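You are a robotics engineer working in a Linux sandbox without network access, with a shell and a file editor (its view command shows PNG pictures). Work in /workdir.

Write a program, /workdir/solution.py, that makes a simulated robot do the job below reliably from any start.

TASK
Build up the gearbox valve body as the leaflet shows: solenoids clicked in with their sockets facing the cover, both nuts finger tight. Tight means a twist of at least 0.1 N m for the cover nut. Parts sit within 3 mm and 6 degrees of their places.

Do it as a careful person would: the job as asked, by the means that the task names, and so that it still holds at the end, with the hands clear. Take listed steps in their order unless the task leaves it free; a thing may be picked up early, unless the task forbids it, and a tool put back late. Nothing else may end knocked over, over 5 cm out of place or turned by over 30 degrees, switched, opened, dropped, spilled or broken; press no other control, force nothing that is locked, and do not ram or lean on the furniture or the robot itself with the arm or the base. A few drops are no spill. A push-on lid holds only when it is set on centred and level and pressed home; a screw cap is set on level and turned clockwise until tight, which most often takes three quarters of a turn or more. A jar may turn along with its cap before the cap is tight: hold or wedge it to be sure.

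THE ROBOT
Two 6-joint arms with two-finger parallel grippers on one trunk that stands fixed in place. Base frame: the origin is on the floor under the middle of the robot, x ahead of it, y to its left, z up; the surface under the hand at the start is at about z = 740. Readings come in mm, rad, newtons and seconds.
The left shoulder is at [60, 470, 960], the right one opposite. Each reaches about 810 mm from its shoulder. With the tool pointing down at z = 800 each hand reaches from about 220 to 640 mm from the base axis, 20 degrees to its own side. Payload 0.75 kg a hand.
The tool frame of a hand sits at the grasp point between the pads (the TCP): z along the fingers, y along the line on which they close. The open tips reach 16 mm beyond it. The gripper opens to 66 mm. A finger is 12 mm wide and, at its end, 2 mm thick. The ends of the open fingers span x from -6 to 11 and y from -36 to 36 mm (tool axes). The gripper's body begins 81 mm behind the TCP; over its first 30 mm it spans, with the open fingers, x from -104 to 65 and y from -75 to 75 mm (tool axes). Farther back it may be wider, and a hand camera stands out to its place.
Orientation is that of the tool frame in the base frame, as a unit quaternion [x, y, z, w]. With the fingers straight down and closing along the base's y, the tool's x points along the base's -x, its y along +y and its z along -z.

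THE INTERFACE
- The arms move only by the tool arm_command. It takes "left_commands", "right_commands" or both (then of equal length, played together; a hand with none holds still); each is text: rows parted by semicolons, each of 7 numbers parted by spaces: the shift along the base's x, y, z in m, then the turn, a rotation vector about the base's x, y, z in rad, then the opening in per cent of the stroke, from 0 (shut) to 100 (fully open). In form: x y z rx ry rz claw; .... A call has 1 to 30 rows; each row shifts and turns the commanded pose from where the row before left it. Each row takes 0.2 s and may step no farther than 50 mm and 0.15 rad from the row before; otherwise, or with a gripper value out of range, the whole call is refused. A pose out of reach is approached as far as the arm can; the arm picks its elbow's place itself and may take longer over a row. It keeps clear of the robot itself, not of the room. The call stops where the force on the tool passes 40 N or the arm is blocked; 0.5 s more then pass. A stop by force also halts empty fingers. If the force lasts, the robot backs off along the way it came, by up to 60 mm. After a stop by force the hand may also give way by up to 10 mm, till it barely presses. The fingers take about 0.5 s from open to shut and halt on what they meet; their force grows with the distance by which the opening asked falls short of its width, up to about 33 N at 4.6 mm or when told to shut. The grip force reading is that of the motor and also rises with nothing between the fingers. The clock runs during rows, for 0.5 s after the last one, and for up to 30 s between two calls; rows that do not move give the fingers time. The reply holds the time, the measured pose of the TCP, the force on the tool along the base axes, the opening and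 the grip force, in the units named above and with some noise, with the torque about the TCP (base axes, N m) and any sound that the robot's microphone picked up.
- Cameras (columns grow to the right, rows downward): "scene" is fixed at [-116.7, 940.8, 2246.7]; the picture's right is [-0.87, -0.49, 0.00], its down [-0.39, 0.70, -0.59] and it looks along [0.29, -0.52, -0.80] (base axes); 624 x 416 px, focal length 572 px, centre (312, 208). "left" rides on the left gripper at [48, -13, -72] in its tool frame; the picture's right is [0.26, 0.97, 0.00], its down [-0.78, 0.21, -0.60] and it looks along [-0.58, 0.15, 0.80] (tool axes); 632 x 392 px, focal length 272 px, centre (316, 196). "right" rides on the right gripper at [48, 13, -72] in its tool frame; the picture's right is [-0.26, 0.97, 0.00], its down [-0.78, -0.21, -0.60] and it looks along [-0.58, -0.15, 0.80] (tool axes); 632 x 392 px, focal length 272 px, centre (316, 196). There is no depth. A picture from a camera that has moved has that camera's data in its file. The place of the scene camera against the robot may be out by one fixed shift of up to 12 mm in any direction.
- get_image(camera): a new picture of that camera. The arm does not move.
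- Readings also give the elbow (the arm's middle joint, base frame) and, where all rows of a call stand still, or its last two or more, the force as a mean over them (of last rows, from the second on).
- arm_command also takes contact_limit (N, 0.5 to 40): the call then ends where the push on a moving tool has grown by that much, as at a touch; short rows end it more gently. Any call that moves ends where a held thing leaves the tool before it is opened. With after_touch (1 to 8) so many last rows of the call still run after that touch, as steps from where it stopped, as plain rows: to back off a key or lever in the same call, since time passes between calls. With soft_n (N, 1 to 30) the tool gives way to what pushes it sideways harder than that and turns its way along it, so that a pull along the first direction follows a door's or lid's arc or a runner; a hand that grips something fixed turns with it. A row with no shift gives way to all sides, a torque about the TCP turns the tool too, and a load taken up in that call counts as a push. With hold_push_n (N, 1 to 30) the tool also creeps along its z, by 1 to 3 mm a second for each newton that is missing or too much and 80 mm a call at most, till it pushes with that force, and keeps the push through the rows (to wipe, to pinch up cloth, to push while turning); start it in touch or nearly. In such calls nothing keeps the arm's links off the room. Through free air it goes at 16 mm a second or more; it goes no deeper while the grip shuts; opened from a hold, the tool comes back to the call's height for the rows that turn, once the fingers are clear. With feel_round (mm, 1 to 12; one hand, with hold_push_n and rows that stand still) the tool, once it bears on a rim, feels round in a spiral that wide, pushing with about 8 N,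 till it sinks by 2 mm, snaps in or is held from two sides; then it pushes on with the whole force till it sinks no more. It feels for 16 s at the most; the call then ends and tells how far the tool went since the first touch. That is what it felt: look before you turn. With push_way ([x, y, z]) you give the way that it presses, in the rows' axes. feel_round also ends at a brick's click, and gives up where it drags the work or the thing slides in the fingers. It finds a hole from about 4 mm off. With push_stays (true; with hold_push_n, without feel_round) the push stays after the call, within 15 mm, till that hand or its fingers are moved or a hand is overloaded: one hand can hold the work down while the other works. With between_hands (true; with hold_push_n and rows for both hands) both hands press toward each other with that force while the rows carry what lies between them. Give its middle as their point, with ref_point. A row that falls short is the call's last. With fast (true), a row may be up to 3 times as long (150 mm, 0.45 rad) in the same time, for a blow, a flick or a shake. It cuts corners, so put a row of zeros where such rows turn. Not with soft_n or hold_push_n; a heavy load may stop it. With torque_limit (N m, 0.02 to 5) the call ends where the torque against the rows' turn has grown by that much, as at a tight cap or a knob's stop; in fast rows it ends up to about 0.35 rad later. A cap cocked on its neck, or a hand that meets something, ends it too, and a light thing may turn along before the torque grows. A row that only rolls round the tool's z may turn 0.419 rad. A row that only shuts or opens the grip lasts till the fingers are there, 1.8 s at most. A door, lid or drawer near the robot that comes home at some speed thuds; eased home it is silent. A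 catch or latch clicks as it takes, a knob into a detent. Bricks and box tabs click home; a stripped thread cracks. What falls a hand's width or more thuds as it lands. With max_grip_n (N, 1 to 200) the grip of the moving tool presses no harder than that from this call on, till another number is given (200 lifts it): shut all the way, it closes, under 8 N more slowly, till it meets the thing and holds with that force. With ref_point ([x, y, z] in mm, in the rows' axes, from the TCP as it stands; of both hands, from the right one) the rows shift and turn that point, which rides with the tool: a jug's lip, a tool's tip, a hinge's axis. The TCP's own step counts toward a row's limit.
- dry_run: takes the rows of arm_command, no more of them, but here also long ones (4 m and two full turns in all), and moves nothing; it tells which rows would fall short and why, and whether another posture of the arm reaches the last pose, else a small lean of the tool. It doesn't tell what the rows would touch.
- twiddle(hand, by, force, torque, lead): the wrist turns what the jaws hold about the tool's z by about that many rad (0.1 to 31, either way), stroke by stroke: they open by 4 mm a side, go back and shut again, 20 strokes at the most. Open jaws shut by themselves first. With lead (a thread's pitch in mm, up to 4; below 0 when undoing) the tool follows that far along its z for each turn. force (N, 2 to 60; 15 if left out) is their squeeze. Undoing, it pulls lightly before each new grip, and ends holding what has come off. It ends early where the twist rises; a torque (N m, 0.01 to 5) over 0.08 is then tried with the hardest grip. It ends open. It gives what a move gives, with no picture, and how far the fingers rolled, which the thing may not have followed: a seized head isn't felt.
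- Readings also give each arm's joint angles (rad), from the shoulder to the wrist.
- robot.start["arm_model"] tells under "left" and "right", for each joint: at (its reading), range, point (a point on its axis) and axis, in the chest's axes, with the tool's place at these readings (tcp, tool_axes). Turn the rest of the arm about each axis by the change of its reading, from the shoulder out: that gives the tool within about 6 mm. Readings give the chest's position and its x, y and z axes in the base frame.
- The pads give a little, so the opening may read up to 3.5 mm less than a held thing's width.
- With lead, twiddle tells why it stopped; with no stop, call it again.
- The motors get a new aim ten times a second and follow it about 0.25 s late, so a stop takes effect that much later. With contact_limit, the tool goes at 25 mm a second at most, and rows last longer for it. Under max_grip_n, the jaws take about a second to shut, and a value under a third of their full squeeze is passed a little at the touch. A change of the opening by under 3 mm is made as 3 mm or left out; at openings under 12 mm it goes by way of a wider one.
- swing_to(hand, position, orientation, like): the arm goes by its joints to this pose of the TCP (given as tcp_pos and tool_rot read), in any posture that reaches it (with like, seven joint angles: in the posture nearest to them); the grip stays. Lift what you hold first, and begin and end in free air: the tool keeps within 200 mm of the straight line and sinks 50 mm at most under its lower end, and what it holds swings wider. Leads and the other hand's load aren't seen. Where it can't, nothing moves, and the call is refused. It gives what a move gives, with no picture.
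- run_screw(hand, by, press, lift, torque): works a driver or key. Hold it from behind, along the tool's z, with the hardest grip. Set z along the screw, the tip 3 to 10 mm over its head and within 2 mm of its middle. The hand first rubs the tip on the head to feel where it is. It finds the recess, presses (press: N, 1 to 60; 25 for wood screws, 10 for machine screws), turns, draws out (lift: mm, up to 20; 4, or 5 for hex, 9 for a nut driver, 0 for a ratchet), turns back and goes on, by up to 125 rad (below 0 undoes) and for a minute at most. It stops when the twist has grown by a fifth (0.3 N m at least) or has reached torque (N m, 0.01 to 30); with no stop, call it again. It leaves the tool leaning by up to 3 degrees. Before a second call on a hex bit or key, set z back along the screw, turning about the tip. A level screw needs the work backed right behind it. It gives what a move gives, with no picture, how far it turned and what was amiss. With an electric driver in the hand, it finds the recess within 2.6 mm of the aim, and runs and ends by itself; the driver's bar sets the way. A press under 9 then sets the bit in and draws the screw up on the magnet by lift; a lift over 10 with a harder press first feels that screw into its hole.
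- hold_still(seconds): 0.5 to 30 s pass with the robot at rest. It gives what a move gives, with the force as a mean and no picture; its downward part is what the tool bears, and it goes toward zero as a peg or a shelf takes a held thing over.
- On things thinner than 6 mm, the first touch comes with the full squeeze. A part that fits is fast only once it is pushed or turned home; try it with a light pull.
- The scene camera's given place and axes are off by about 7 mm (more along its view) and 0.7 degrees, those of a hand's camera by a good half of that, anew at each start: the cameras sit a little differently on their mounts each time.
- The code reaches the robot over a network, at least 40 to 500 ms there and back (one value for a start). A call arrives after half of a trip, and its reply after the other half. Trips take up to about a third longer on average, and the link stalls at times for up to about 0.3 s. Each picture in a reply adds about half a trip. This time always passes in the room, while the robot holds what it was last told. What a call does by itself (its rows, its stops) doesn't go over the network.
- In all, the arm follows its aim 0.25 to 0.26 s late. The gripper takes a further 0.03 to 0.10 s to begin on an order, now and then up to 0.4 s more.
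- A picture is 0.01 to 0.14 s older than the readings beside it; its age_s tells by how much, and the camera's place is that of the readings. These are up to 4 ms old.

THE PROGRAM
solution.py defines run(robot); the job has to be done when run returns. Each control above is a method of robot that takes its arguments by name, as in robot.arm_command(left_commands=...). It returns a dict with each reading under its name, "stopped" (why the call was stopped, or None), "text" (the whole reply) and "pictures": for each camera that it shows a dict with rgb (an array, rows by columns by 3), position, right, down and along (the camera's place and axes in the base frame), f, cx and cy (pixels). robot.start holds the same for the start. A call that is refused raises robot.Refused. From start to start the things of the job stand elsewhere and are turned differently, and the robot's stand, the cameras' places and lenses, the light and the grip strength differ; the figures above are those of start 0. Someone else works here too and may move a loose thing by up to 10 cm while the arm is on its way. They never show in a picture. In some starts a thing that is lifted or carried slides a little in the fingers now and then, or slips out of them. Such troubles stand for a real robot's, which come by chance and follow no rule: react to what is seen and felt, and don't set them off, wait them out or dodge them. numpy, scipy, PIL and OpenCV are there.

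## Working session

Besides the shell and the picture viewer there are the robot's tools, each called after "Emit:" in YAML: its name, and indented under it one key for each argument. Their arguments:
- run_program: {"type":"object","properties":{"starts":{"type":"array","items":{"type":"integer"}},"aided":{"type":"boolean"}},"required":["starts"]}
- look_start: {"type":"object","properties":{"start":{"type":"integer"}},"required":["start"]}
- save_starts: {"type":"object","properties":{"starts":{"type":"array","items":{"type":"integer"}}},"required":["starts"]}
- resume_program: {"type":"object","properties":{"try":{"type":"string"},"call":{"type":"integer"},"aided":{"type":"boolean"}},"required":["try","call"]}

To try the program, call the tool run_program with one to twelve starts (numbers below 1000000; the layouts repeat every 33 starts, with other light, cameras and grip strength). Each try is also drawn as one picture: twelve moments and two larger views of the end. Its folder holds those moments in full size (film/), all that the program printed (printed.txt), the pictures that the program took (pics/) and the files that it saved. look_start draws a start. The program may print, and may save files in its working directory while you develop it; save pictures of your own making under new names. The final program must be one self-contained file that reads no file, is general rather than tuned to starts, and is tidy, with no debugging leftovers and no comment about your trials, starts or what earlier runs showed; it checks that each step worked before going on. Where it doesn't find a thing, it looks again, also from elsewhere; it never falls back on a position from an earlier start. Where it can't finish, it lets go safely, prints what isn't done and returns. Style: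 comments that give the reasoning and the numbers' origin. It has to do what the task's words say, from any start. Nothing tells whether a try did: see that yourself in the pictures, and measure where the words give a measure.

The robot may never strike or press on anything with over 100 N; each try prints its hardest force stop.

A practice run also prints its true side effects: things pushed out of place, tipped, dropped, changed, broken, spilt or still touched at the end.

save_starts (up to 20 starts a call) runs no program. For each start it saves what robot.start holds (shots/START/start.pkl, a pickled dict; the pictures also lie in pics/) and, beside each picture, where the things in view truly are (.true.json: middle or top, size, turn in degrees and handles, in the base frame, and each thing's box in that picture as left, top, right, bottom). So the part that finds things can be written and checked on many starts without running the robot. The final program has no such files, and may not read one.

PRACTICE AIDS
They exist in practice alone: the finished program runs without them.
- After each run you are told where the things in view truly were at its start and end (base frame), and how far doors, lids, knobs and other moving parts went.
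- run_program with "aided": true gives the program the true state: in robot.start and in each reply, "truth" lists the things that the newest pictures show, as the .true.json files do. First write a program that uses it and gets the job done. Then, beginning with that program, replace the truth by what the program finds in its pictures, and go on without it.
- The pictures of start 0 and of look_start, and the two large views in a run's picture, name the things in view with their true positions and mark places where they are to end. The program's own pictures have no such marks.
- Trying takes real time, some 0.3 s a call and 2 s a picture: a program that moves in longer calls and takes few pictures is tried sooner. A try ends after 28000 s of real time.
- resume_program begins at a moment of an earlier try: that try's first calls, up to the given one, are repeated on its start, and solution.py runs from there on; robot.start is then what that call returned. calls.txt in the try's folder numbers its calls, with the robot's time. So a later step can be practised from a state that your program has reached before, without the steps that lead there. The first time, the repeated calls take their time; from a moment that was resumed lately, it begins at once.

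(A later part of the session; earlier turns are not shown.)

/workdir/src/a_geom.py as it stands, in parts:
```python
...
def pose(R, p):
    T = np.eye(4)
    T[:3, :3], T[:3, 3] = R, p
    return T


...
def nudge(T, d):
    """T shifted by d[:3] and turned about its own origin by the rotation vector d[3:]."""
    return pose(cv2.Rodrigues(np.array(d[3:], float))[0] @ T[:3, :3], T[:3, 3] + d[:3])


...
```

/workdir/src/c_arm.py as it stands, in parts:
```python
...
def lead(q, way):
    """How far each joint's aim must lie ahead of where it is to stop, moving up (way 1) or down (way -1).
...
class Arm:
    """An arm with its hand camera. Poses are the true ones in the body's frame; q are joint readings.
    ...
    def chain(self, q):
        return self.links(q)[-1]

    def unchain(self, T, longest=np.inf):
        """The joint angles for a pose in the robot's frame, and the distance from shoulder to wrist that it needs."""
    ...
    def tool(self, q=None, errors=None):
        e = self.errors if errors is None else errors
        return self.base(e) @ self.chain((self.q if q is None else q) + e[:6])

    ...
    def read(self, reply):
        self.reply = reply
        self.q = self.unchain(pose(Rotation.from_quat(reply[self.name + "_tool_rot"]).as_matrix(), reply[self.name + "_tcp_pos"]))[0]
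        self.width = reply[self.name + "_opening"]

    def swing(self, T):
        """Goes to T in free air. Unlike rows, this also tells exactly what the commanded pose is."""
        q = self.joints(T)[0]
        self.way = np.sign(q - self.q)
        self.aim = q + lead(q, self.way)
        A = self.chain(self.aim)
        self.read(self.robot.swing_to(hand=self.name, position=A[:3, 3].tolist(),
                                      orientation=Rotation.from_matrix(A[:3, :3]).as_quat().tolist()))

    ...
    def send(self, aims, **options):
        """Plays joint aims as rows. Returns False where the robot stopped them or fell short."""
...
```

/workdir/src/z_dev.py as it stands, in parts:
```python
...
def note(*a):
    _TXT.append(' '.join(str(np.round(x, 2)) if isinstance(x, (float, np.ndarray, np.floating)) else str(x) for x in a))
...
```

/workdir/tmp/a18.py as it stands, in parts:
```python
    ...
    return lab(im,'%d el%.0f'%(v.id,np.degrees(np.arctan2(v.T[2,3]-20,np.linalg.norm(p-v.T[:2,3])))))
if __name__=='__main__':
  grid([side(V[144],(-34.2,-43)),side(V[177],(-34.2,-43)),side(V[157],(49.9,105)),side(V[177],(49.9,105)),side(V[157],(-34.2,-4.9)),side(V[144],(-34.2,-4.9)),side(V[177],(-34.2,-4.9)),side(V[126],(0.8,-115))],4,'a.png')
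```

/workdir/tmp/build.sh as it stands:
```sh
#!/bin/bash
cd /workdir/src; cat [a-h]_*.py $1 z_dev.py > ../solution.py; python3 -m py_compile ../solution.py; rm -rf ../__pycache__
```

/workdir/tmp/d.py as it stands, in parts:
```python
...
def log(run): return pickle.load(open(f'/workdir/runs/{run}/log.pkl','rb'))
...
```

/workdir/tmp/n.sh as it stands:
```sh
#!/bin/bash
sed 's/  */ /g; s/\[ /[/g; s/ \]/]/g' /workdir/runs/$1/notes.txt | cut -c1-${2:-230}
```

View /workdir/runs/016_start7/film.png

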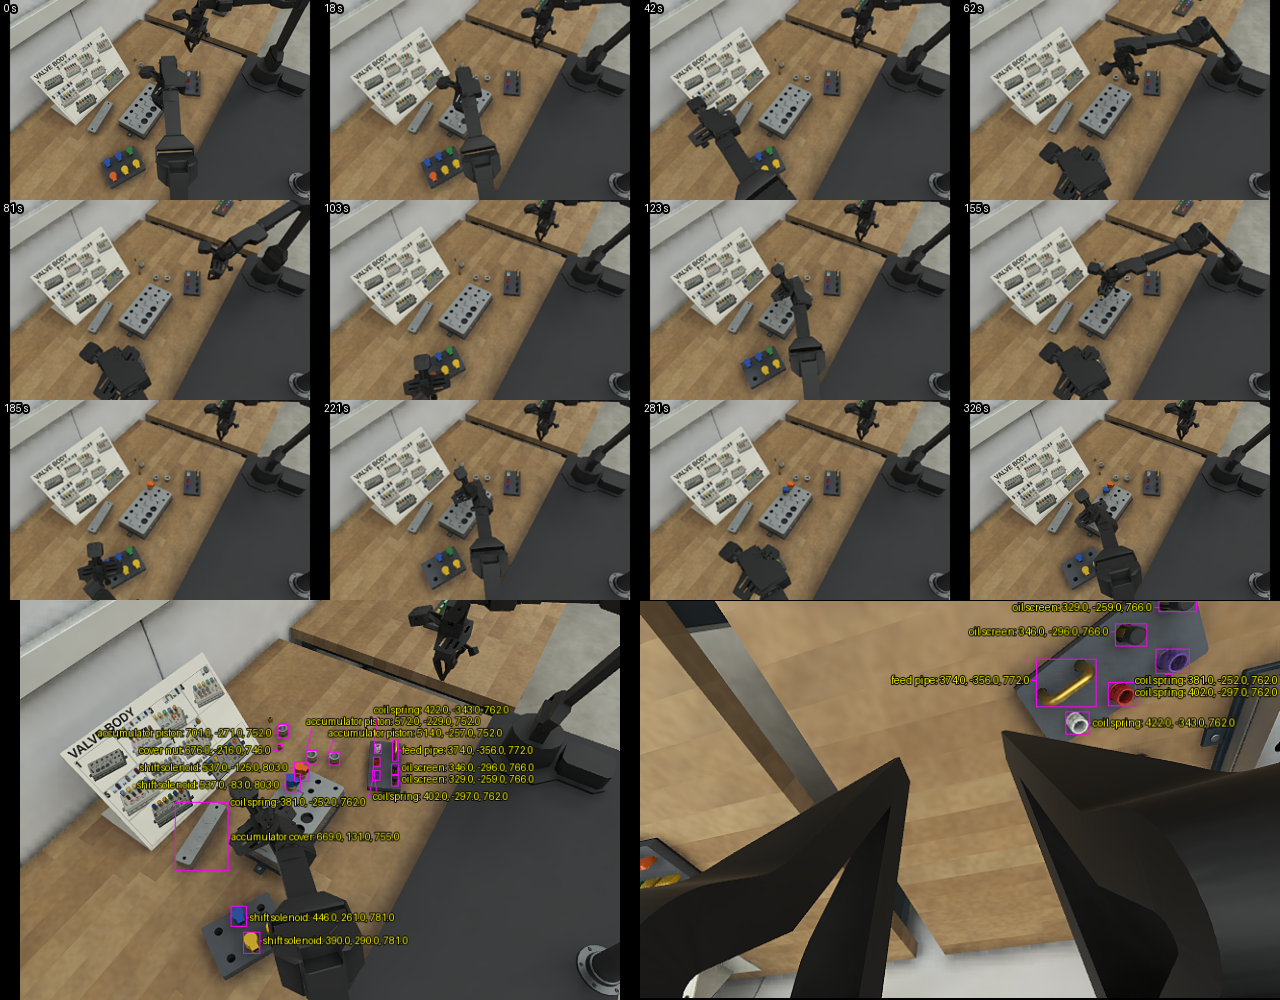

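```bash
cd /workdir/tmp; cat > b1.py <<'E'
from d import *
L=log('016_start7')
for e in L:
    if e[0]=='call' and 212<=e[1]<=222:
        r=e[4]; print(e[1],e[2],'t',r.get('t'),r.get('left_tcp_pos'),r.get('left_wrist_force'),r.get('left_opening'),r.get('left_joint angles'))
        if 'left_commands' in e[3]:
            R=np.array([[float(x) for x in row.split()] for row in e[3]['left_commands'].split(';')]); print('   rows',len(R),'sum',R[:,:3].sum(0)*1000, R[:,3:6].sum(0)); 
            if e[1] in(219,220): print(R[:,:6]*[1000,1000,1000,57,57,57])
        if e[1]==220: print(r['text'][:900])
        if 'truth' in r: print('    ',[(t['name'],t['centre']) for t in r['truth'] if 'solen' in t['name'] and t['centre'][0]>500] if isinstance(r['truth'],list) else list(r['truth'])[:5])
E
python3 b1.py
```

```text
212 arm_command t 315.4 [521.6, 70.5, 884.5] [4.5, -6.2, -0.9] 40.5 [0.822, 0.602, 0.0, 1.499, -0.901, 0.44, 1.274]
   rows 11 sum [-19.99  -3.6   -4.24] [-0.08 -0.48 -0.12]
     [('shift solenoid', [537.0, -83.0, 803.0]), ('shift solenoid', [537.0, 85.0, 803.0]), ('shift solenoid', [537.0, -125.0, 803.0])]
213 get_image t None None None None None
     [('shift solenoid', [537.0, -83.0, 803.0]), ('shift solenoid', [537.0, 85.0, 803.0]), ('shift solenoid', [537.0, -125.0, 803.0])]
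214 arm_command t 317.0 [520.4, 69.4, 865.0] [0.0, -0.3, 1.2] 40.5 [0.815, 0.63, 0.0, 1.524, -0.962, 0.379, 1.321]
   rows 4 sum [ -0.97   2.81 -38.11] [ 0.02  0.02 -0.03]
     [('shift solenoid', [537.0, -83.0, 803.0]), ('shift solenoid', [537.0, 85.0, 803.0]), ('shift solenoid', [537.0, -125.0, 803.0])]
215 arm_command t 317.8 [521.2, 70.7, 863.4] [1.0, -1.0, 2.2] 40.5 [0.813, 0.632, 0.0, 1.527, -0.976, 0.374, 1.332]
   rows 1 sum [ 0.68  1.26 -1.49] [ 0.01 -0.   -0.  ]
     [('shift solenoid', [537.0, -83.0, 803.0]), ('shift solenoid', [537.0, 85.0, 803.0]), ('shift solenoid', [537.0, -125.0, 803.0])]
216 arm_command t 319.5 [520.6, 70.4, 841.0] [0.6, -0.7, 0.9] 40.5 [0.812, 0.674, 0.0, 1.532, -1.058, 0.347, 1.417]
   rows 6 sum [ -0.86  -0.41 -22.83] [-0.    0.01  0.  ]
     [('shift solenoid', [537.0, -83.0, 803.0]), ('shift solenoid', [537.0, 85.0, 803.0]), ('shift solenoid', [537.0, -125.0, 803.0])]
217 arm_command t 320.3 [520.2, 71.5, 840.0] [0.5, -0.1, 2.0] 40.5 [0.812, 0.674, 0.0, 1.536, -1.066, 0.346, 1.424]
   rows 1 sum [ 0.11  0.54 -0.75] [0. 0. 0.]
     [('shift solenoid', [537.0, -83.0, 803.0]), ('shift solenoid', [537.0, 85.0, 803.0]), ('shift solenoid', [537.0, -125.0, 803.0])]
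218 arm_command t 321.3 [520.2, 71.6, 839.4] [-1.6, 0.7, 4.9] 26.5 [0.81, 0.675, 0.0, 1.536, -1.065, 0.344, 1.424]
   rows 1 sum [0. 0. 0.] [0. 0. 0.]
     [('shift solenoid', [537.0, -83.0, 803.0]), ('shift solenoid', [537.0, 85.0, 803.0]), ('shift solenoid', [537.0, -125.0, 803.0])]
219 arm_command t 323.5 [519.9, 73.1, 842.3] [23.8, -18.8, -23.9] 26.6 [0.806, 0.668, 0.0, 1.518, -0.932, 0.368, 1.297]
   rows 8 sum [ 4.91 -2.2  55.91] [-0.03 -0.04  0.01]
[[ 1.78 -0.54 19.02 -0.92 -1.05  0.19]
 [ 0.05  0.13  3.76 -0.01 -0.06  0.02]
 [ 2.84 -2.71 10.37 -0.57 -0.62  0.02]
 [ 0.07  0.22  5.9  -0.02 -0.1   0.03]
 [ 0.06  0.23  5.9  -0.01 -0.1   0.03]
 [ 0.05  0.21  5.16 -0.01 -0.08  0.03]
 [ 0.04  0.16  3.79 -0.01 -0.06  0.02]
 [ 0.02  0.09  2.01 -0.   -0.03  0.01]]
     [('shift solenoid', [537.0, -83.0, 803.0]), ('shift solenoid', [537.0, 86.0, 804.0]), ('shift solenoid', [537.0, -125.0, 803.0])]
220 arm_command t 324.8 [520.7, 73.4, 843.3] [3.1, -2.4, -3.2] 26.6 [0.803, 0.67, 0.0, 1.499, -0.831, 0.386, 1.197]
   rows 19 sum [  -1.46 -124.61  -20.43] [0.02 0.01 0.03]
[[ -0.62   0.57 -22.94   0.52   2.17   0.24]
 [  0.11   0.67  15.09  -0.01  -0.22   0.08]
 [  0.09   0.91  19.27  -0.    -0.26   0.11]
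 [  0.03   0.96  19.2    0.01  -0.23   0.12]
 [ -0.02   0.77  14.95   0.01  -0.17   0.09]
 [ -0.02   0.4    7.67   0.01  -0.08   0.05]
 [  0.69 -10.16 -16.87   1.23   0.92  -0.12]
 [  4.11 -15.82   1.78   0.    -0.44   0.22]
 [  3.73 -20.97   1.78  -0.05  -0.51   0.3 ]
 [  1.67 -23.05   1.13  -0.13  -0.47   0.33]
 [ -1.03 -21.86   0.17  -0.2   -0.35   0.31]
 [ -3.05 -18.    -0.62  -0.23  -0.2    0.25]
 [ -3.48 -12.49  -0.91  -0.2   -0.09   0.17]
 [ -2.27  -6.35  -0.64  -0.11  -0.03   0.08]
 [ -0.76   1.1  -12.28   0.52   0.19  -0.15]
 [ -0.19  -0.36 -12.77  -0.02   0.09  -0.08]
 [ -0.21  -0.42 -15.14  -0.02   0.11  -0.09]
 [ -0.17  -0.35 -12.76  -0.01   0.09  -0.07]
 [ -0.08  -0.18  -6.53  -0.01   0.05  -0.03]]
t: 324.8
left_tcp_pos: [520.7, 73.4, 843.3]
left_tool_rot: [0.136, 0.92, -0.086, 0.356]
left_wrist_force: [3.1, -2.4, -3.2]
left_moment: [-0.04, -0.18, 0.0]
left_opening: 26.6
left_gripper_force: 28.8
left_joint angles: [0.803, 0.67, 0.0, 1.499, -0.831, 0.386, 1.197]
left_elbow: [222.1, 302.9, 1158.0]
right_tcp_pos: [319.9, -453.6, 1001.6]
right_tool_rot: [-0.002, 1.0, -0.012, -0.021]
right_wrist_force: [-0.8, 0.5, -1.0]
right_moment: [-0.03, -0.06, 0.01]
right_opening: 34.4
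right_gripper_force: 0.1
right_joint angles: [0.079, -0.274, 0.0, 2.059, -0.021, 1.401, 0.079]
right_elbow: [35.9, -472.1, 1265.1]
left joints allow a turn about the tool's z of: [4.189, -1.745]
chest position: [0.2, -0.2, 960.0]
chest axes: [[1.0, 0.0001, -0.0002], [-0.0001, 1.0, 0.0001], [0.0002, -0.0001, 1.0]]
stops so far: 1, the hardest at 40 N
stopped in row 4 (left hand): the force on the tool passed its limit
     [('shift solenoid', [537.0, -83.0, 803.0]), ('shift solenoid', [537.0, 86.0, 804.0]), ('shift solenoid', [537.0, -125.0, 803.0])]
221 swing_to t 325.7 [520.4, 74.4, 845.6] [23.6, -19.0, -24.9] 26.8 [0.799, 0.667, 0.0, 1.48, -0.737, 0.417, 1.101]
     [('shift solenoid', [537.0, -83.0, 803.0]), ('shift solenoid', [537.0, 86.0, 804.0]), ('shift solenoid', [537.0, -125.0, 803.0])]
```

```bash
cd /workdir; tmp/n.sh 016_start0 200 | grep -v "^ body\|^ press\|^ hold\|^ width\|^ down\|^ misfit\|^ tamp" | cut -c1-130 | head -150
```

```text
left 8 [0. 4.09 3.6 -11.22 -30.39 17.31 0.44 -1.1 -0.07 -2.88 -0.68 5.84 -6.98 -52.58 3.13 -4.07]
survey left 300 [('sol', 'ora', 0.8, True), ('sol', 'gre', 1.42, True), ('sol', 'yel', 1.55, True), ('sol', 'yel', 0.77, True), ('
right 8 [-0. -1.18 2.19 44.09 -27.51 20.91 4.32 0.06 -8.91 -4.22 5.27 -6.46 0.38 -57.6 0.48 -16.71]
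survey right -235 [('scr', 'bla', 0.98, True), ('scr', 'bla', 0.63, True), ('pip', 'bra', 1.29, True), ('pip', 'bra', 0.29, False)
solenoid orange left [49.9 -105.] [-10. 40. 0.] 10.14 0.0 0.0 call 60
 pick 62 76 0.78 0.78 [-1.74 -1.24 -0.14 0.05 -0.03 -1.09]
 at [0.1 0.58 0.16 -0.22 -0.03 0.2]
 over [-1.12 1.13 -1.87 0.35 0.36 0.15] 595.8
 inside [-0.59 -0.28 -0.98 -0.29 -0.01 0.38] [2.3 -2.4 1.7]
 #84 t=131.6 arm_command None ['heard: snap']
solenoid blue left [49.9 -63.] [-10. 35. 0.] 4.8 0.0 0.0 call 88
 pick 90 81 0.82 0.82 [-0.43 0.08 -1.02 0.04 -0.06 -1.08]
 at [-0.33 0.29 -0.15 -0.11 0.23 0.04]
 over [0.16 -2.05 1.43 -0.22 -0.12 -0.16] 571.55
 inside [-0.88 -0.26 0.75 0.18 -0.02 -0.3] [0. 0.5 1.6]
 #112 t=170.9 arm_command None ['heard: snap']
solenoid green left [49.9 -21.] [-10. 25. 0.] 2.42 0.0 0.0 call 116
 pick 118 81 0.86 0.86 [-1.32 0.79 -0.74 -0.03 -0.06 -0.09]
 at [0.29 -0.47 0.74 -0.12 -0.03 -0.06]
 over [0.21 -0.31 -1.15 0.07 0.02 -0.02] 569.07
 inside [-0.76 -0.25 -0.35 -0.06 -0.06 -0.07] [-0.4 -0.7 0.]
 #141 t=209.0 arm_command None ['heard: snap']
solenoid yellow left [49.9 21.] [-10. 20. 0.] 2.02 0.0 0.0 call 145
 pick 147 83 0.91 0.91 [-2.21 -0.22 -0.17 -0.01 0.05 0.48]
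 at [0.43 0.44 -0.45 0.09 -0.07 -0.06]
 over [-0.03 -0.41 -0.28 -0.12 0.01 0.03] 556.89
 inside [1.61 -0.92 7.37 -0.14 -0.69 -0.34] [-0.3 -0.2 10.7]
 over [-0.14 -0.3 -0.47 0.07 0.17 0.13] 555.24
 inside [0.17 -0.34 1.86 -0.1 -0.27 0.08] [2. -1.4 1.2]
 #173 t=250.3 arm_command None ['heard: snap']
solenoid yellow left [49.9 63.] [-10. 20. 0.] 2.02 0.0 0.0 call 177
 pick 179 85 0.91 0.91 [-1.53 -0.22 -0.67 -0.01 0.08 0.66]
 at [0.08 -0.27 -0.36 -0.16 -0.24 -0.08]
 over [0.16 0.25 0.24 0.01 0.05 -0.2] 530.83
 inside [-0.23 0.08 7.26 -0.2 -0.26 0.1] [-5.3 3.7 8.5]
 over [0.26 0.07 0.45 -0.14 -0.02 0.12] 527.33
 inside [0.35 -0.76 5.26 0.17 -0.51 -0.07] [-1.6 0.1 9.5]
 over [0.26 -0.2 -0.36 0.01 0.08 0.03] 525.97
 inside [0.08 0.12 7.27 0.08 -0.39 -0.09] [-5.4 2.4 9.4]
 over [1.07 -0.6 0.77 0.12 -0.29 -0.19] 525.66
 inside [1.86 -0.77 2.87 -0.2 -0.47 0.09] [1. -3. 1.5]
 #228 t=312.0 arm_command None ['heard: snap']
solenoid blue left [49.9 105.] [-10. 20. 0.] 1.79 0.0 0.0 call 232
 pick 234 79 0.87 0.87 [-2.35 0.81 -0.12 -0.04 0.06 -0.8]
 at [-0.64 0.22 -0.15 -0.14 0.02 -0.11]
 over [0.33 0.01 -0.56 0.03 -0.07 -0.38] 507.75
 inside [0.16 -0.2 1.37 -0.06 -0.52 -0.3] [2. -1.6 0.7]
 #248 t=342.1 arm_command None ['heard: snap']
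screen black right [0.8 -80.] [0. 25. 0.] 2.07 75.0 45.0 call 252
 pick 255 40 0.85 0.85 [1.27 -1.1 -0.33 0. 0.01 0.06]
 at [0.54 0.15 0.57 0.14 -0.01 0.2]
 over [0.59 -0.26 1.27 0.05 -0.05 -0.04] 546.74
 inside [0.56 0.07 0.78 0.03 -0.21 0.12] [0.8 1.1 2.]
screen black right [0.8 -115.] [0. 15. 0.] 0.99 45.0 45.0 call 290
 pick 292 41 0.89 0.89 [-0.49 -1.99 0.42 -0.02 -0.01 0.]
 at [-0.15 -0.15 -0.25 0.1 0.14 -0.08]
 over [-1.69 -1.91 -2.64 -0.36 0.29 0.06] 572.28
 inside [0.52 0.35 6.54 0.3 -0.43 0.06] [0.7 1. 12.4]
 over [0.05 0.54 2.25 0.13 -0.12 -0.15] 571.69
 inside [-0.38 0.42 6.51 0.46 -0.36 -0.21] [-3.7 -3.4 4.4]
 over [-0.61 -3.11 0.11 -0.28 0.19 0.05] 572.63
 inside [-0.03 -1.68 1.19 -0.29 -0.06 -0.13] [0.1 0. 1.9]
pipe brass right [-49.2 -98.] [90. 15. 0.] 1.67 0.0 0.0 call 352
 pick 354 51 0.88 0.88 [1.41 -1.36 -0.48 0.01 -0.03 1.15]
 at [0.4 0.26 -0.05 0.2 -0.07 0.13]
 over [-0.62 -0.07 1.07 0.02 0.09 -0.07] 565.64
 inside [-0.73 0.74 2.86 0.08 -0.03 0.09] [-1.4 -2.6 3.4]
piston grey right stop [-165. -80.] [0. 20. 0.] 1.0 30.0 60.0 call 395
 pick 397 100 0.93 0.93 [0.4 0.66 0. 0.01 -0.05 0.19]
 at [-0.33 0.44 0.81 0.16 -0.07 -0.01]
 set down [1.85 1.88 0.6 0.36 -0.05 0.06]
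piston grey left [-34.2 75.1] [0. 0. 0.] 0.0 -120.0 -30.0 call 417
 pick 420 85 0.88 0.88 [2.55 2.5 1.12 -0.01 0.03 -0.08]
 at [-0.64 0.81 -1.48 0.16 0.18 0.08]
 over [-0.12 -0.37 0.35 -0.09 0.08 -0.13] 517.87
 inside [0.19 -0.14 3.97 -0.05 -0.16 -0.15] [-0.5 0.3 4.9]
piston grey right stop [-165. -80.] [0. 5. 0.] 0.11 30.0 60.0 call 459
 pick 462 96 0.95 0.95 [0.09 -0.08 0.65 -0. -0. 0.3]
 at [-1.32 0.72 -2.02 0.08 0.43 0.24]
 set down [-0.22 1.44 0.79 0.46 -0.11 0.08]
piston grey left [-34.2 35.1] [0. 0. 0.] 0.0 -120.0 -45.0 call 482
 pick 485 87 0.88 0.88 [0.54 1.74 1.16 -0.02 0.06 -0.1]
 at [-0.64 0.04 -0.46 0.09 0.07 0.07]
 over [-1.32 1.32 -3.32 0.35 0.35 0.02] 543.23
 inside [0.04 0.52 2.3 -0.03 -0.24 0.] [1.4 -0.5 3.2]
piston grey right [-34.2 -4.9] [0. 30. 0.] 6.18 45.0 75.0 call 523
 pick 526 105 0.96 0.96 [0.58 0.6 -0.46 0.04 -0.05 0.05]
 at [0.73 0.19 -0.13 0.23 -0.08 -0.16]
 over [-0.37 -0.65 0.39 -0.21 -0.03 0.16] 586.46
 inside [0.24 -0.3 2.3 -0.11 0.27 -0.13] [-2.7 -4.2 4.4]
spring red right stop [-165. -80.] [0. 0. 0.] 0.0 45.0 60.0 call 566
 pick 568 46 0.87 0.87 [-0.43 -0.97 0.19 0. 0.01 -0.06]
 at [0.44 0.27 -0.4 0.1 0.04 -0.12]
 set down [0.59 0.59 -0.11 0.2 -0.16 0.08]
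spring red left [-34.2 75.1] [0. 0. 0.] 0.0 -120.0 -30.0 call 582
 pick 585 55 0.82 0.82 [1.5 0.13 -0.32 0.02 -0.01 0.12]
 at [0.39 0.31 -0.47 -0.03 -0.13 0.06]
 over [0.18 0.56 -0.05 -0.16 -0.04 -0.] 519.1
 inside [-0.39 1.06 -0.14 -0.17 -0.03 -0.02] [1.9 0.2 1.8]
spring white right stop [-165. -80.] [0. 0. 0.] 0.0 30.0 60.0 call 603
 pick 606 46 0.87 0.87 [-0.65 -0.94 -0.11 0. 0.01 -0.22]
 at [0.48 0.08 0.38 0.01 -0.09 0.16]
 set down [0.01 -0.04 -0.21 0.03 -0.15 -0.23]
spring white left [-34.2 35.1] [0. 0. 0.] 0.0 -120.0 -45.0 call 621
 pick 624 51 0.76 0.76 [0.19 -0.17 0.89 0.04 0.06 0.09]
 at [-0.41 0.15 0.62 -0.17 0.08 0.07]
 over [-0.15 0.28 0.69 0.05 -0.14 -0.1] 544.08
 inside [-0.69 -0.84 0.41 -0.47 -0.17 -0.01] [-0.4 -0.2 1.5]
spring purple left [-34.2 -4.9] [0. 30. 0.] 3.09 -60.0 -45.0 call 642
 pick 644 48 0.81 0.81 [-0.44 -3.86 -0.3 0. 0.02 0.06]
 at [0.7 -0.42 3.34 0.06 -0.05 0.03]
 over [0.91 -1.56 2.71 -0.43 0.07 0.07] 463.47
 inside [-0.11 -1.18 1.01 -0.14 0.07 -0.1] [1.2 0. 2.3]
cover grey left [-34.2 35.1] [90. 0. 0.] 1.17 180.0 180.0 call 679
 pick 682 125 0.92 0.92 [0.02 -0.87 0.41 -0.23 0.1 0.]
 at [-0.8 -0.04 -0.52 -0.01 -0.38 0.09]
 over [-0.81 0.93 -0.35 0.29 0.21 -0.16] 545.25
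 inside [-0.06 0.71 3.47 0.04 -0.19 -0.02] [0.3 0.9 -2.1]
nut brass right stop [-165. -80.] [0. 0. 0.] 0.04 0.0 60.0 call 724
 pick 727 50 0.96 0.96 [0.27 -0.14 0.64 -0.02 -0.01 -0.99]
 at [-0.43 0.63 0.76 0.12 -0.16 -0.06]
 set down [1.12 1.54 1.06 0.32 -0.37 0.09]
nut brass left [-34.2 113.1] [0. 0. 0.] 0.05 -120.0 -60.0 call 739
 pick 742 47 0.9 0.9 [2.79 1.49 -0.08 0.01 -0.02 -0.32]
 at [0.12 0.17 0.28 0.11 0.34 0.2]
 over [-0.49 -0.07 -0.85 0.11 0.06 0.03] 496.25
 inside [0.02 0.81 0.53 0.13 0.31 0.18] [-2.2 1.3 1.7]
 #760 t=1107.6 twiddle None ['fingers rolled: 13.631', 'strokes: 7']
 twiddle [0.13 -0.28 8.97 -0.84 1.08 -129.56] [-1.6 1.2 -0.7] 41.1
 #761 t=1171.5 twiddle None ['fingers rolled: 9.268', 'strokes: 8']
 twiddle [0.93 -0.06 4.23 -1.07 1.44 -117.22] [-2.1 1.5 -0.4] 21.4
 #762 t=1242.8 twiddle the twist at the wrist rose to the torque asked for ['fingers rolled: 14.975', 'strokes: 7', 'stopped: the 
 twiddle [3.63 -0.69 4.05 -0.65 1.64 -123.26] [1.3 -0.7 0.1] 41.1
nut brass right stop [-165. 40.] [0. 35. 0.] 3.41 0.0 60.0 call 764
 pick 768 53 1.0 1.0 [-0.12 0.26 0.21 -0.01 0.01 0.61]
 at [0.11 -0.09 0.23 -0.07 -0.15 0.41]
 set down [1.13 1.44 0.81 0.59 -0.29 0.21]
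nut brass left [-34.2 -42.9] [0. 0. 0.] 5.4 -120.0 -60.0 call 787
 pick 790 52 1.0 1.0 [2.53 2.01 0.41 0.03 0.02 -0.36]
 at [-0.44 0.11 -0.69 0.14 0.14 -0.02]
 over [1.96 -0.25 2.63 -0.15 -0.45 -0.24] 597.11
 inside [0.4 -0.28 2.89 -0.27 0.02 -0.15] [3.9 -3.7 11.5]
 #811 t=1338.0 twiddle the grip shut on nothing ['fingers rolled: 2.443', 'strokes: 2', 'stopped: the grip shut on nothing']
 twiddle [-3.26 -17.33 1.89 -0.61 -0.18 -146.04] [-3.6 4.2 0.4] 0.0
 #812 t=1340.1 twiddle the jaws are shut, and hold nothing ['fingers rolled: 0.0', 'strokes: 0', 'stopped: the jaws are shut, and 
 twiddle [-3.26 -17.33 1.89 -0.61 -0.18 -146.04] [-3.6 3.7 0.9] 0.0
 #813 t=1342.2 twiddle the jaws are shut, and hold nothing ['fingers rolled: 0.0', 'strokes: 0', 'stopped: the jaws are shut, and 
 twiddle [-3.26 -17.33 1.89 -0.61 -0.18 -146.04] [-3.7 3.9 1.] 0.0
cpu 41.26
```

```bash
cd /workdir/tmp; cat > j.py <<'E'
from d import *
class _R: pass
def replay(run,L=None):
    """yields per call: (n, arm name, aim q, measured q, rows, reply)"""
    L=L or log(run); first=next(e[4] for e in L if e[0]=='call')
    r=_R(); r.start=first; A={n:Arm(r,n) for n in ('left','right')}; C={}; out=[]
    for e in L:
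        if e[0]!='call': continue
        k,kw,rep=e[2:5]
        if k=='swing_to': n=kw['hand']; C[n]=pose(Rotation.from_quat(kw['orientation']).as_matrix(),kw['position']); rows=0
        elif k=='arm_command':
            n='left' if 'left_commands' in kw else 'right'; R=np.array([[float(x) for x in row.split()] for row in kw[n+'_commands'].split(';')]); rows=len(R)
            for row in R: C[n]=nudge(C[n],row[:6]*[1000,1000,1000,1,1,1])
        elif k=='twiddle': n=kw['hand']; rows=-1
        else: continue
        A[n].read(rep); aim=A[n].unchain(C[n])[0]
        out.append((e[1],n,aim,A[n].q.copy(),rows,rep))
        if rep['stopped']: C[n]=A[n].chain(A[n].q)
    return out,A
if __name__=='__main__':
    out,A=replay(sys.argv[1]); np.set_printoptions(precision=1)
    for a,b in zip(sys.argv[2::2],sys.argv[3::2]):
        last=None
        for n,name,aim,q,rows,rep in out:
            if int(a)<=n<=int(b):
                if last is not None: print(n,rows,'daim',(aim-last[0])*1e3,'dq',(q-last[1])*1e3,'aim-q',(aim-q)*1e3,'dtcp',np.array(rep[name+'_tcp_pos'])-last[2])
                else: print('q',np.round(q,2).tolist(),'up',lead(q,np.ones(6))*1e3,'down',lead(q,-np.ones(6))*1e3)
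                last=aim,q,np.array(rep[name+'_tcp_pos'])
E
python3 j.py 016_start0 299 322 645 668 | sed 's/  */ /g'
```

```text
q [0.8, 0.91, 0.87, -0.05, 1.12, -0.03] up [ 2.1 -8.3 0. 3. 3.1 2. ] down [ -2.1 -42.1 -15.9 -3. -3.9 -2. ]
301 1 daim [ 1.4 -1. -0.6 7.3 0.6 5.9] dq [ 0.9 1.3 -4.8 3.9 -0.4 8.5] aim-q [ 1.9 -8.7 -15. 4. 1.3 -1.2] dtcp [-0.1 1.7 0.8]
302 1 daim [ 0.9 -1.1 16.9 -7.2 9. -1.1] dq [-0.3 -0.6 7.4 1.4 5.9 -4.5] aim-q [ 3.2 -9.1 -5.5 -4.6 4.4 2.1] dtcp [-2.1 -2.1 -2.4]
303 1 daim [ 0.8 -1.1 -18.8 -1.1 -8.9 0.1] dq [ 2.4 1.6 -13.8 -5.6 1. 5. ] aim-q [ 1.5 -11.9 -10.4 -0.1 -5.6 -2.8] dtcp [1.9 2.6 3.7]
304 1 daim [ 0.1 -0.1 17.4 0.1 8. -0.7] dq [ 0.1 -2.4 14.1 -1. -4.7 -5.6] aim-q [ 1.6 -9.6 -7.1 1. 7.2 2.1] dtcp [-1.6 -1.8 -3.1]
305 1 daim [ -0.1 -1.1 -17.9 7.1 -7.7 1.1] dq [ -0.7 4.1 -13.1 6.2 6.7 -1.2] aim-q [ 2.1 -14.8 -11.9 1.8 -7.2 4.4] dtcp [0.6 1.6 1.6]
306 1 daim [-0.3 -0.9 0.4 -6.9 0.3 0.7] dq [ 0.1 -1.9 2.6 -1.4 -8.8 0.7] aim-q [ 1.8 -13.7 -14.1 -3.8 1.9 4.4] dtcp [1. 0.8 0.7]
307 1 daim [-0.2 -1.1 17.8 -0.5 9.7 0.6] dq [ 0.3 -2.2 10.9 -3.4 5.6 2.3] aim-q [ 1.3 -12.7 -7.2 -0.9 6. 2.7] dtcp [-2.2 -2.9 -2.6]
308 7 daim [ 0. 13.9 13.9 -0. -34.9 0. ] dq [ 0.3 1.7 9.4 -0.9 -28.3 0.6] aim-q [ 1. -0.4 -2.7 0. -0.6 2.1] dtcp [ 1.9 2.1 -2.9]
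309 3 daim [ -0. -51.1 -33.9 6. 42.1 -0. ] dq [ 0.3 -12.7 -15. -0.2 36.6 -1. ] aim-q [ 0.7 -38.7 -21.6 6.2 4.9 3.2] dtcp [-1.2 -1.2 11.2]
311 2 daim [ 0.1 34.9 25.6 -0.2 -21.6 0. ] dq [ -0.1 5.2 1.1 4.9 -10.4 0.5] aim-q [ 1. -9. 3. 1.1 -6.3 2.7] dtcp [ 0.2 1.4 -3.1]
312 1 daim [-4.7 2.9 -0.2 -7.1 -2. -0.1] dq [-0.8 -0.8 9.1 2.4 -9. -3.1] aim-q [-2.9 -5.3 -6.2 -8.4 0.7 5.7] dtcp [-0.3 -0.4 -2.2]
313 1 daim [ -0.3 1.3 -17. -1.5 -0.9 0.5] dq [-0.2 3.5 -6.9 -9.4 0.3 9.2] aim-q [ -3. -7.5 -16.3 -0.4 -0.4 -3. ] dtcp [ 2.2 -0.3 0.3]
314 1 daim [ 5.1 0.4 16.8 6.8 7.9 -1.2] dq [ 0.6 -0.6 6. 4.2 -0.4 0.2] aim-q [ 1.4 -6.4 -5.6 2.1 7.9 -4.3] dtcp [-1.8 -0.2 -1.7]
315 1 daim [ 0.2 -0.1 -17.1 -6.8 -0.4 -5.7] dq [-0.6 2.8 -8.5 -2.6 8.9 -2.7] aim-q [ 2.2 -9.3 -14.1 -2.1 -1.3 -7.3] dtcp [ 0.7 -0.5 0.8]
316 1 daim [ 0.6 0.4 -0.6 0.5 -8.4 -0.6] dq [ 0.3 4.6 -10. -1.1 1.6 -4. ] aim-q [ 2.5 -13.5 -4.8 -0.6 -11.3 -3.9] dtcp [1.2 1.2 0.5]
317 1 daim [ 0.4 -0.5 17.7 7.3 7.8 0.8] dq [ 0.7 -2.1 24.4 4.4 -17.3 -3.6] aim-q [ 2.2 -11.9 -11.4 2.3 13.9 0.5] dtcp [-2.8 -1. -6.2]
318 1 daim [ -4.7 -38.1 -18.1 0.1 1.3 5.3] dq [ 0.4 -7.1 -11.9 -2.2 10.9 8.7] aim-q [ -2.9 -42.9 -17.6 4.6 4.3 -2.9] dtcp [1.4 1.2 7.9]
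319 7 daim [ 0. 47.9 29.7 -0. -34.8 -4. ] dq [ 0.1 1.3 25.2 0.9 -33.5 1.1] aim-q [ -3. 3.6 -13.1 3.7 3. -7.9] dtcp [-0.4 0.1 -7.8]
320 3 daim [ 0. -17.3 -33.6 0. 42. -0. ] dq [ -0.8 0.1 -18.3 2.8 32.6 -4.6] aim-q [ -2.2 -13.8 -28.4 1. 12.4 -3.3] dtcp [-1. -1.2 4.6]
321 1 daim [ 6.9 8.1 -5.6 -6.8 -2.6 7. ] dq [ 1.6 0.4 -13.6 -4.9 3.9 6.6] aim-q [ 3. -6.1 -20.4 -0.9 5.9 -2.9] dtcp [1.8 2. 4.2]
322 1 daim [ 0.8 3.1 0.1 0.1 -8. -1. ] dq [ 3. 1.7 -3.8 -3.6 -0.8 -2.2] aim-q [ 0.9 -4.8 -16.5 2.8 -1.3 -1.7] dtcp [-0.2 1.5 0.3]
q [1.13, 1.04, 0.81, -0.05, 0.78, 0.1] up [ 2.1 -8.6 -1.1 3. 2.6 2. ] down [ -2.1 -43.7 -16.9 -3. -4.4 -2. ]
646 1 daim [-6.2 0.9 17.8 0.3 8.8 0.9] dq [-1.1 3.2 -0.3 -0.2 4.7 2.8] aim-q [-6. -4.5 -7. -7. 1.5 6.7] dtcp [ 0.2 1.5 -2.5]
647 1 daim [-1.2 -0.4 0.7 -0. 0.5 0.2] dq [-1.3 1. 3.9 0.7 2.5 -0.6] aim-q [ -5.9 -5.9 -10.2 -7.7 -0.4 7.4] dtcp [ 0. 1.8 -2.4]
648 1 daim [ -0.5 -1.2 -17.2 -0.1 -8.1 0.2] dq [ -0.9 0.8 -11.1 -2.8 1. 5.7] aim-q [ -5.6 -8. -16.3 -5. -9.5 1.9] dtcp [ 2. -1.9 3.6]
649 1 daim [ 4.6 -0.3 18.1 -0. 8.2 -1. ] dq [ 0.3 -1.4 27.9 -1.3 -8.7 2. ] aim-q [ -1.3 -6.9 -26.2 -3.7 7.4 -1.2] dtcp [-2.5 5. -8.9]
650 1 daim [ 0.3 -38.4 -21.3 -0.1 -9.4 -1.2] dq [ -0.2 -4.6 -28.5 5.2 6.6 -9.6] aim-q [ -0.9 -40.7 -19. -9. -8.6 7.3] dtcp [ 2.5 -6.6 13.3]
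651 1 daim [-0.2 37.7 19.4 -0. 8.6 0.4] dq [ 0.2 -2.4 20.9 -1.8 -4.9 1.9] aim-q [ -1.3 -0.6 -20.5 -7.2 4.9 5.8] dtcp [-1.7 3.8 -5.9]
652 1 daim [ -0.2 1.4 -18.3 0.1 -8.8 0.3] dq [ -0.3 2.7 -11.1 -2.3 1.9 1.5] aim-q [ -1.2 -1.9 -27.7 -4.7 -5.9 4.6] dtcp [ 1.4 -1.7 2.3]
653 4 daim [ -0. 25.3 17. -1.7 -26.6 2.3] dq [ 0.1 20.3 11.4 -0.1 -34.6 -1.2] aim-q [ -1.3 3.2 -22.1 -6.3 2.2 8.1] dtcp [ -0.4 0.2 -14.7]
654 1 daim [-0.1 2.3 -0.6 6.7 0.2 1. ] dq [-0.2 6.9 2.5 9. 1. -3. ] aim-q [ -1.3 -1.4 -25.1 -8.6 1.4 12.1] dtcp [-1.9 1.4 -5.7]
655 1 daim [ -4.9 -36.6 -18.1 -7.5 -0.2 0.3] dq [ 0. 0.7 -21. -8.7 6.2 11.5] aim-q [ -6.2 -38.6 -22.2 -7.4 -5. 0.9] dtcp [ 3. -3.5 7. ]
656 1 daim [ 0.3 0.8 19.4 -0.7 9.7 -5.4] dq [-0.9 -6.7 8.9 -0.1 3.4 -2.7] aim-q [ -5. -31.1 -11.7 -8. 1.3 -1.9] dtcp [-0.2 1.9 0.8]
657 1 daim [ 4.9 38.7 0.5 -0.2 -8. -0.7] dq [ -0.7 8.5 10.4 4.5 -7. -12.6] aim-q [ 0.6 -0.8 -21.7 -12.7 0.3 10.1] dtcp [-1.5 2.7 -9. ]
658 1 daim [ 0.4 -37.5 -18.3 0.5 -0.4 5.9] dq [-0. -2.7 -8.2 -2.8 -3.9 8.6] aim-q [ 1. -35.6 -31.8 -9.4 3.9 7.4] dtcp [ 1.8 -2.9 5.3]
659 1 daim [ 0.8 -0.5 17.2 -0. 9.5 0.1] dq [ 0.3 -3.3 8.6 -5.3 2. 7.2] aim-q [ 1.5 -32.7 -23.3 -4.1 11.4 0.4] dtcp [-0.4 2.1 -1.2]
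660 1 daim [ 1.2 0.6 -17.4 0.4 -0.4 -0.9] dq [ 1.1 2.6 -19.1 3.4 18.1 -6.2] aim-q [ 1.7 -34.7 -21.5 -7.2 -7.1 5.7] dtcp [-0.3 -1.8 3.8]
661 1 daim [0. 0. 0. 0. 0. 0.] dq [ 1.4 -2.5 5.8 -3.5 -12.4 4.4] aim-q [ 0.4 -32.2 -27.4 -3.6 5.3 1.3] dtcp [ 0. -1.2 0.7]
662 6 daim [ 1. -40.5 -7.5 4.3 39.1 -3.5] dq [ 1.3 -33.6 -10.6 6.8 44.6 -8.9] aim-q [ 0.1 -39.1 -24.3 -6.1 -0.2 6.7] dtcp [-1.2 -1. 22.4]
663 21 daim [-361.5 -437.3 796.1 78.1 -315.2 -141.8] dq [-358.2 -477.2 780.4 89.5 -307.7 -151. ] aim-q [ -3.2 0.8 -8.6 -17.5 -7.8 15.9] dtcp [104. 214.2 38.4]
665 2 daim [ -0.1 4.4 5.6 -3.1 -10.4 5.8] dq [ -0.1 7.8 1.2 -15.7 -4.6 16.3] aim-q [ -3.3 -2.6 -4.2 -4.9 -13.6 5.4] dtcp [ 0.7 1.5 -4.4]
666 1 daim [-0.1 -0.7 2.4 6.8 -0.7 0.6] dq [ 0.1 -1. 6.8 -0.8 -10.6 4.3] aim-q [-3.4 -2.3 -8.7 2.7 -3.7 1.8] dtcp [-0.2 0.3 -0.8]
667 1 daim [ 0.1 -1.1 1.5 0.2 7.9 -0.2] dq [ -1.4 1.1 1.2 24.1 2.6 -21.8] aim-q [ -2. -4.5 -8.4 -21.3 1.5 23.3] dtcp [-1.7 -0.4 -1.2]
668 1 daim [ -1.3 -29.9 0.4 -8.1 -0. -0.1] dq [ -1.1 -1. 1.7 -11.4 10.8 4.8] aim-q [ -2.2 -33.3 -9.7 -17.9 -9.3 18.4] dtcp [-0.6 2.8 -1.1]
```

```bash
cd /workdir/src; cat > x8.py <<'E'
def run(robot):
    arm = Arm(robot, "left")
    for q0 in (np.array([1.13, 0.8, 0.81, -0.05, 0.98, 0.1]), np.array([0.8, 0.45, 1.45, -0.9, 0.45, 1.2])):
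        arm.swing(arm.tool(q0))
        last = [arm.q.copy()]
        def say(t):
            note(t, 'dq', np.round((arm.q - last[0]) * 1e3, 1), 'aim-q', np.round((arm.aim - arm.q) * 1e3, 1), arm.reply['t']); last[0] = arm.q.copy()
        for _ in range(5): arm.send([arm.aim]); say('zero')
        e = np.array([0, 0, 0.018, 0, 0.008, 0])
        for s in (1, -1, 1, -1):
            arm.send([arm.aim + s * e]); say('step%d' % s)
            for _ in range(2): arm.send([arm.aim]); say(' zero')
        for s in (1, -1, 1, -1):
            arm.send([arm.aim + s * e] * 4); say('long%d' % s)
            arm.send([arm.aim]); say(' zero')
        for s in (1, -1, 1, -1):
            arm.send([arm.aim + s * e * u for u in (.25, .5, .75, 1)]); say('ramp%d' % s)
            arm.send([arm.aim]); say(' zero')
        for s in (1, -1, 1, -1):
            arm.aim = arm.aim + s * e; A = arm.chain(arm.aim)
            arm.read(robot.swing_to(hand=arm.name, position=A[:3, 3].tolist(), orientation=Rotation.from_matrix(A[:3, :3]).as_quat().tolist())); say('swing%d' % s)
            arm.read(robot.hold_still(seconds=0.6)); say(' still')
E
/workdir/tmp/build.sh x8.py; cat x4.py x5.py | head -80
```

```text
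def press(a, p, forces, T=None):
    q = a.joints(T)[0] if T is not None else a.q.copy(); A = a.tool(); J = a.jacobian(np.array(p, float))
    for f in forces:
        ok = a.send([q + lead(q, a.way) + a.trim + J[:3].T @ [0, 0, -f] / 1000 / STIFFNESS] * 2)
        note('   press', f, gap(A, a.tool()) * [1, 1, 1, 57, 57, 57], 'z', a.tool()[2, 3], F(a), a.width)
        if not ok: break
def relax(a):
    a.send([a.q + (lead(a.q, np.ones(6)) + lead(a.q, -np.ones(6))) / 2 + a.trim]); note('   relaxed', a.tool()[2, 3], F(a))
def drop(a, w):
    relax(a); a.grip(w); note('  released', a.tool()[2, 3], a.look().id); a.move(at(z=45) @ a.tool(), 10); note('  after', a.look().id)
def down(a, T, d, pace=3):
    U = at(z=-d) @ T; a.follow(a.line(T, U, pace)); note('   down', d, gap(U, a.tool()) * [1, 1, 1, 57, 57, 57], 'z', a.tool()[2, 3], F(a), a.width)
    return U
def inspect(a, p, tilts=(-15, 10)):
    a.opening = 66
    for t in tilts:
        T = a.facing(p, pointing(a.outward(p), t * DEG), 190, 100)
        if a.reaches(T): go(a, T, 120); note('  inspect', a.look().id)
def hover(a, T, high=110):
    go(a, T, high); a.settle(T, tolerance=.8); note('hover', T[2, 3], a.joints(T)[1], gap(T, a.tool())[:3], a.look().id)
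def run(robot):
    L, R = resumed(robot)
    W = lambda x, y, z: at(x - 489, y - 80, z - 790)
    yaw = 31 * DEG
    P = W(442, 425, 814) @ rz(yaw) @ at(2.5, 0, 0)
    G = pick(L, P @ at(z=-12), 0, 0, (2.5, 4), 28, 'solenoid') @ at(z=12)
    T = at(*SOLENOID_HOLES[0], 66 + 5) @ inv(G); hover(L, T, 130)
    down(L, T, 27)
    press(L, (*SOLENOID_HOLES[0], 0), (5, 10, 15, 20, 25, 30, 35))
    note(L.look().id); drop(L, 40)
    L.grip(8); T = at(*SOLENOID_HOLES[0], 50) @ pointing(0) @ at(-2.5, 0, -16); L.move(T, 8); T = down(L, T, 7)
    press(L, (*SOLENOID_HOLES[0], 40), (5, 15, 25, 30, 35, 38)); relax(L); L.move(at(z=40) @ L.tool())
    inspect(L, (50, 105, 20)); park(L)
    # screen
    P = W(326, -185, 786)
    G = pick(R, P @ at(z=-7), 31 * DEG, 25, (2.5, 9), 14, 'screen') @ at(z=7)
    T = at(*SCREEN_HOLES[1], 40 + 5) @ rz(.25) @ inv(G); hover(R, T, 100)
    feel(R, T, 45, 3, limit=6)
    press(R, (*SCREEN_HOLES[1], 0), (5, 10, 15, 20))
    drop(R, 26)
    # pipe
    P = W(361, -242, 799) @ rz(yaw)
    G = pick(R, P @ at(0, -10, -7), np.pi / 2, 25, (2.5, 5), 10, 'pipe') @ at(0, 10, 7)
    T = at(-49.2, -98, 53 + 5) @ inv(G); hover(R, T, 110)
    feel(R, T, 45, 3, limit=6)
    press(R, (-49.2, -108, 30), (5, 10, 15))
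    drop(R, 26); inspect(R, (-30, -100, 10))
    # piston
    P = W(580, -229, 764)
    G = pick(R, P @ at(z=-3), .9, 35, (4, 12), 30, 'piston') @ at(z=3)
    T = at(*BORES[2], 24 + 5) @ rz(.1) @ inv(G); hover(R, T, 90)
    feel(R, T, 35, 3, limit=6); press(R, (*BORES[2], 0), (5, 10, 15, 20)); drop(R, 42)
    inspect(R, (-34, -10, 10))
def run(robot):
    L, R = resumed(robot)
    p = np.array([-170, 60, 160.])
    V = R.facing(p + [0, 0, 50], pointing(R.outward(p), 62 * DEG), 300, 120); note(R.reaches(V), V[:3, 3]); R.follow(R.arc(R.tool(), V, 40))
    az = R.outward(p)
    for turn, w in ((-90, 66), (-180, 66), (-180, 20), (-225, 30), (-135, 30)):
        L.opening = w
        T = at(*p) @ pointing(az + turn * DEG); note(L.reaches(T)); L.follow(L.arc(L.tool(), T, 40)); note(R.look().id); LOG.append(('held', L.tool()))
    park(L)
    def inspect(a, p, tilts, dist):
        a.opening = 66
        for turn, t in tilts:
            T = a.facing(p, pointing(a.outward(p) + turn * DEG, t * DEG), dist, 110)
            if a.reaches(T): go(a, T, 120); note('  inspect', a.look().id)
    W = lambda x, y, z: np.array([x - 489, y - 80, z - 790.])
    inspect(R, W(355, -200, 775), ((0, 0), (0, 30), (-40, 30), (40, 20)), 170)
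    inspect(R, W(550, -220, 750), ((0, 0), (0, 25)), 150); park(R)
    inspect(L, W(609, 335, 765), ((0, 0), (0, 30)), 190)
    inspect(L, W(420, 400, 800), ((0, 0), (0, 30), (50, 30)), 170)
    inspect(L, np.array([-34, 113, 20.]), ((0, 0), (0, 30), (-40, 20)), 140)
```

Emit:
run_program:
  starts: [0]

```text
start 0: the program ran to its end; ended at 82 s after 84 calls; force stops 0; side effects: none; picture: runs/017_start0/film.png
truly, at the start (base frame, mm): accumulator piston middle [607.0, -87.0, 752.0], turned -97.0 degrees; coil spring middle [381.0, -180.0, 762.0], turned -59.0 degrees; accumulator piston middle [589.0, -137.0, 752.0], turned -99.0 degrees; coil spring middle [408.0, -223.0, 762.0], turned -59.0 degrees; accumulator piston middle [580.0, -229.0, 752.0], turned -61.0 degrees; coil spring middle [355.0, -137.0, 762.0], turned -59.0 degrees; oil screen middle [305.0, -151.0, 766.0], turned -59.0 degrees; oil screen middle [326.0, -185.0, 766.0], turned -59.0 degrees; feed pipe middle [361.0, -242.0, 772.0], turned -59.0 degrees; accumulator cover middle [609.0, 335.0, 755.0], turned -104.0 degrees; shift solenoid middle [415.0, 468.0, 781.0], turned -59.0 degrees; shift solenoid middle [442.0, 425.0, 781.0], turned -59.0 degrees; shift solenoid middle [468.0, 383.0, 781.0], turned -59.0 degrees; shift solenoid middle [361.0, 435.0, 781.0], turned -59.0 degrees; shift solenoid middle [387.0, 392.0, 781.0], turned -59.0 degrees; shift solenoid middle [413.0, 349.0, 781.0], turned -59.0 degrees
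truly, at the end (base frame, mm): accumulator piston middle [607.0, -87.0, 752.0], turned -97.0 degrees; coil spring middle [381.0, -180.0, 762.0], turned -59.0 degrees; accumulator piston middle [589.0, -137.0, 752.0], turned -99.0 degrees; coil spring middle [408.0, -223.0, 762.0], turned -59.0 degrees; accumulator piston middle [580.0, -229.0, 752.0], turned -61.0 degrees; coil spring middle [355.0, -137.0, 762.0], turned -59.0 degrees; oil screen middle [305.0, -151.0, 766.0], turned -59.0 degrees; oil screen middle [326.0, -185.0, 766.0], turned -59.0 degrees; feed pipe middle [361.0, -242.0, 772.0], turned -59.0 degrees; accumulator cover middle [609.0, 335.0, 755.0], turned -104.0 degrees; shift solenoid middle [415.0, 468.0, 781.0], turned -59.0 degrees; shift solenoid middle [442.0, 425.0, 781.0], turned -59.0 degrees; shift solenoid middle [468.0, 383.0, 781.0], turned -59.0 degrees; shift solenoid middle [361.0, 435.0, 781.0], turned -59.0 degrees; shift solenoid middle [387.0, 392.0, 781.0], turned -59.0 degrees; shift solenoid middle [413.0, 349.0, 781.0], turned -59.0 degrees
```

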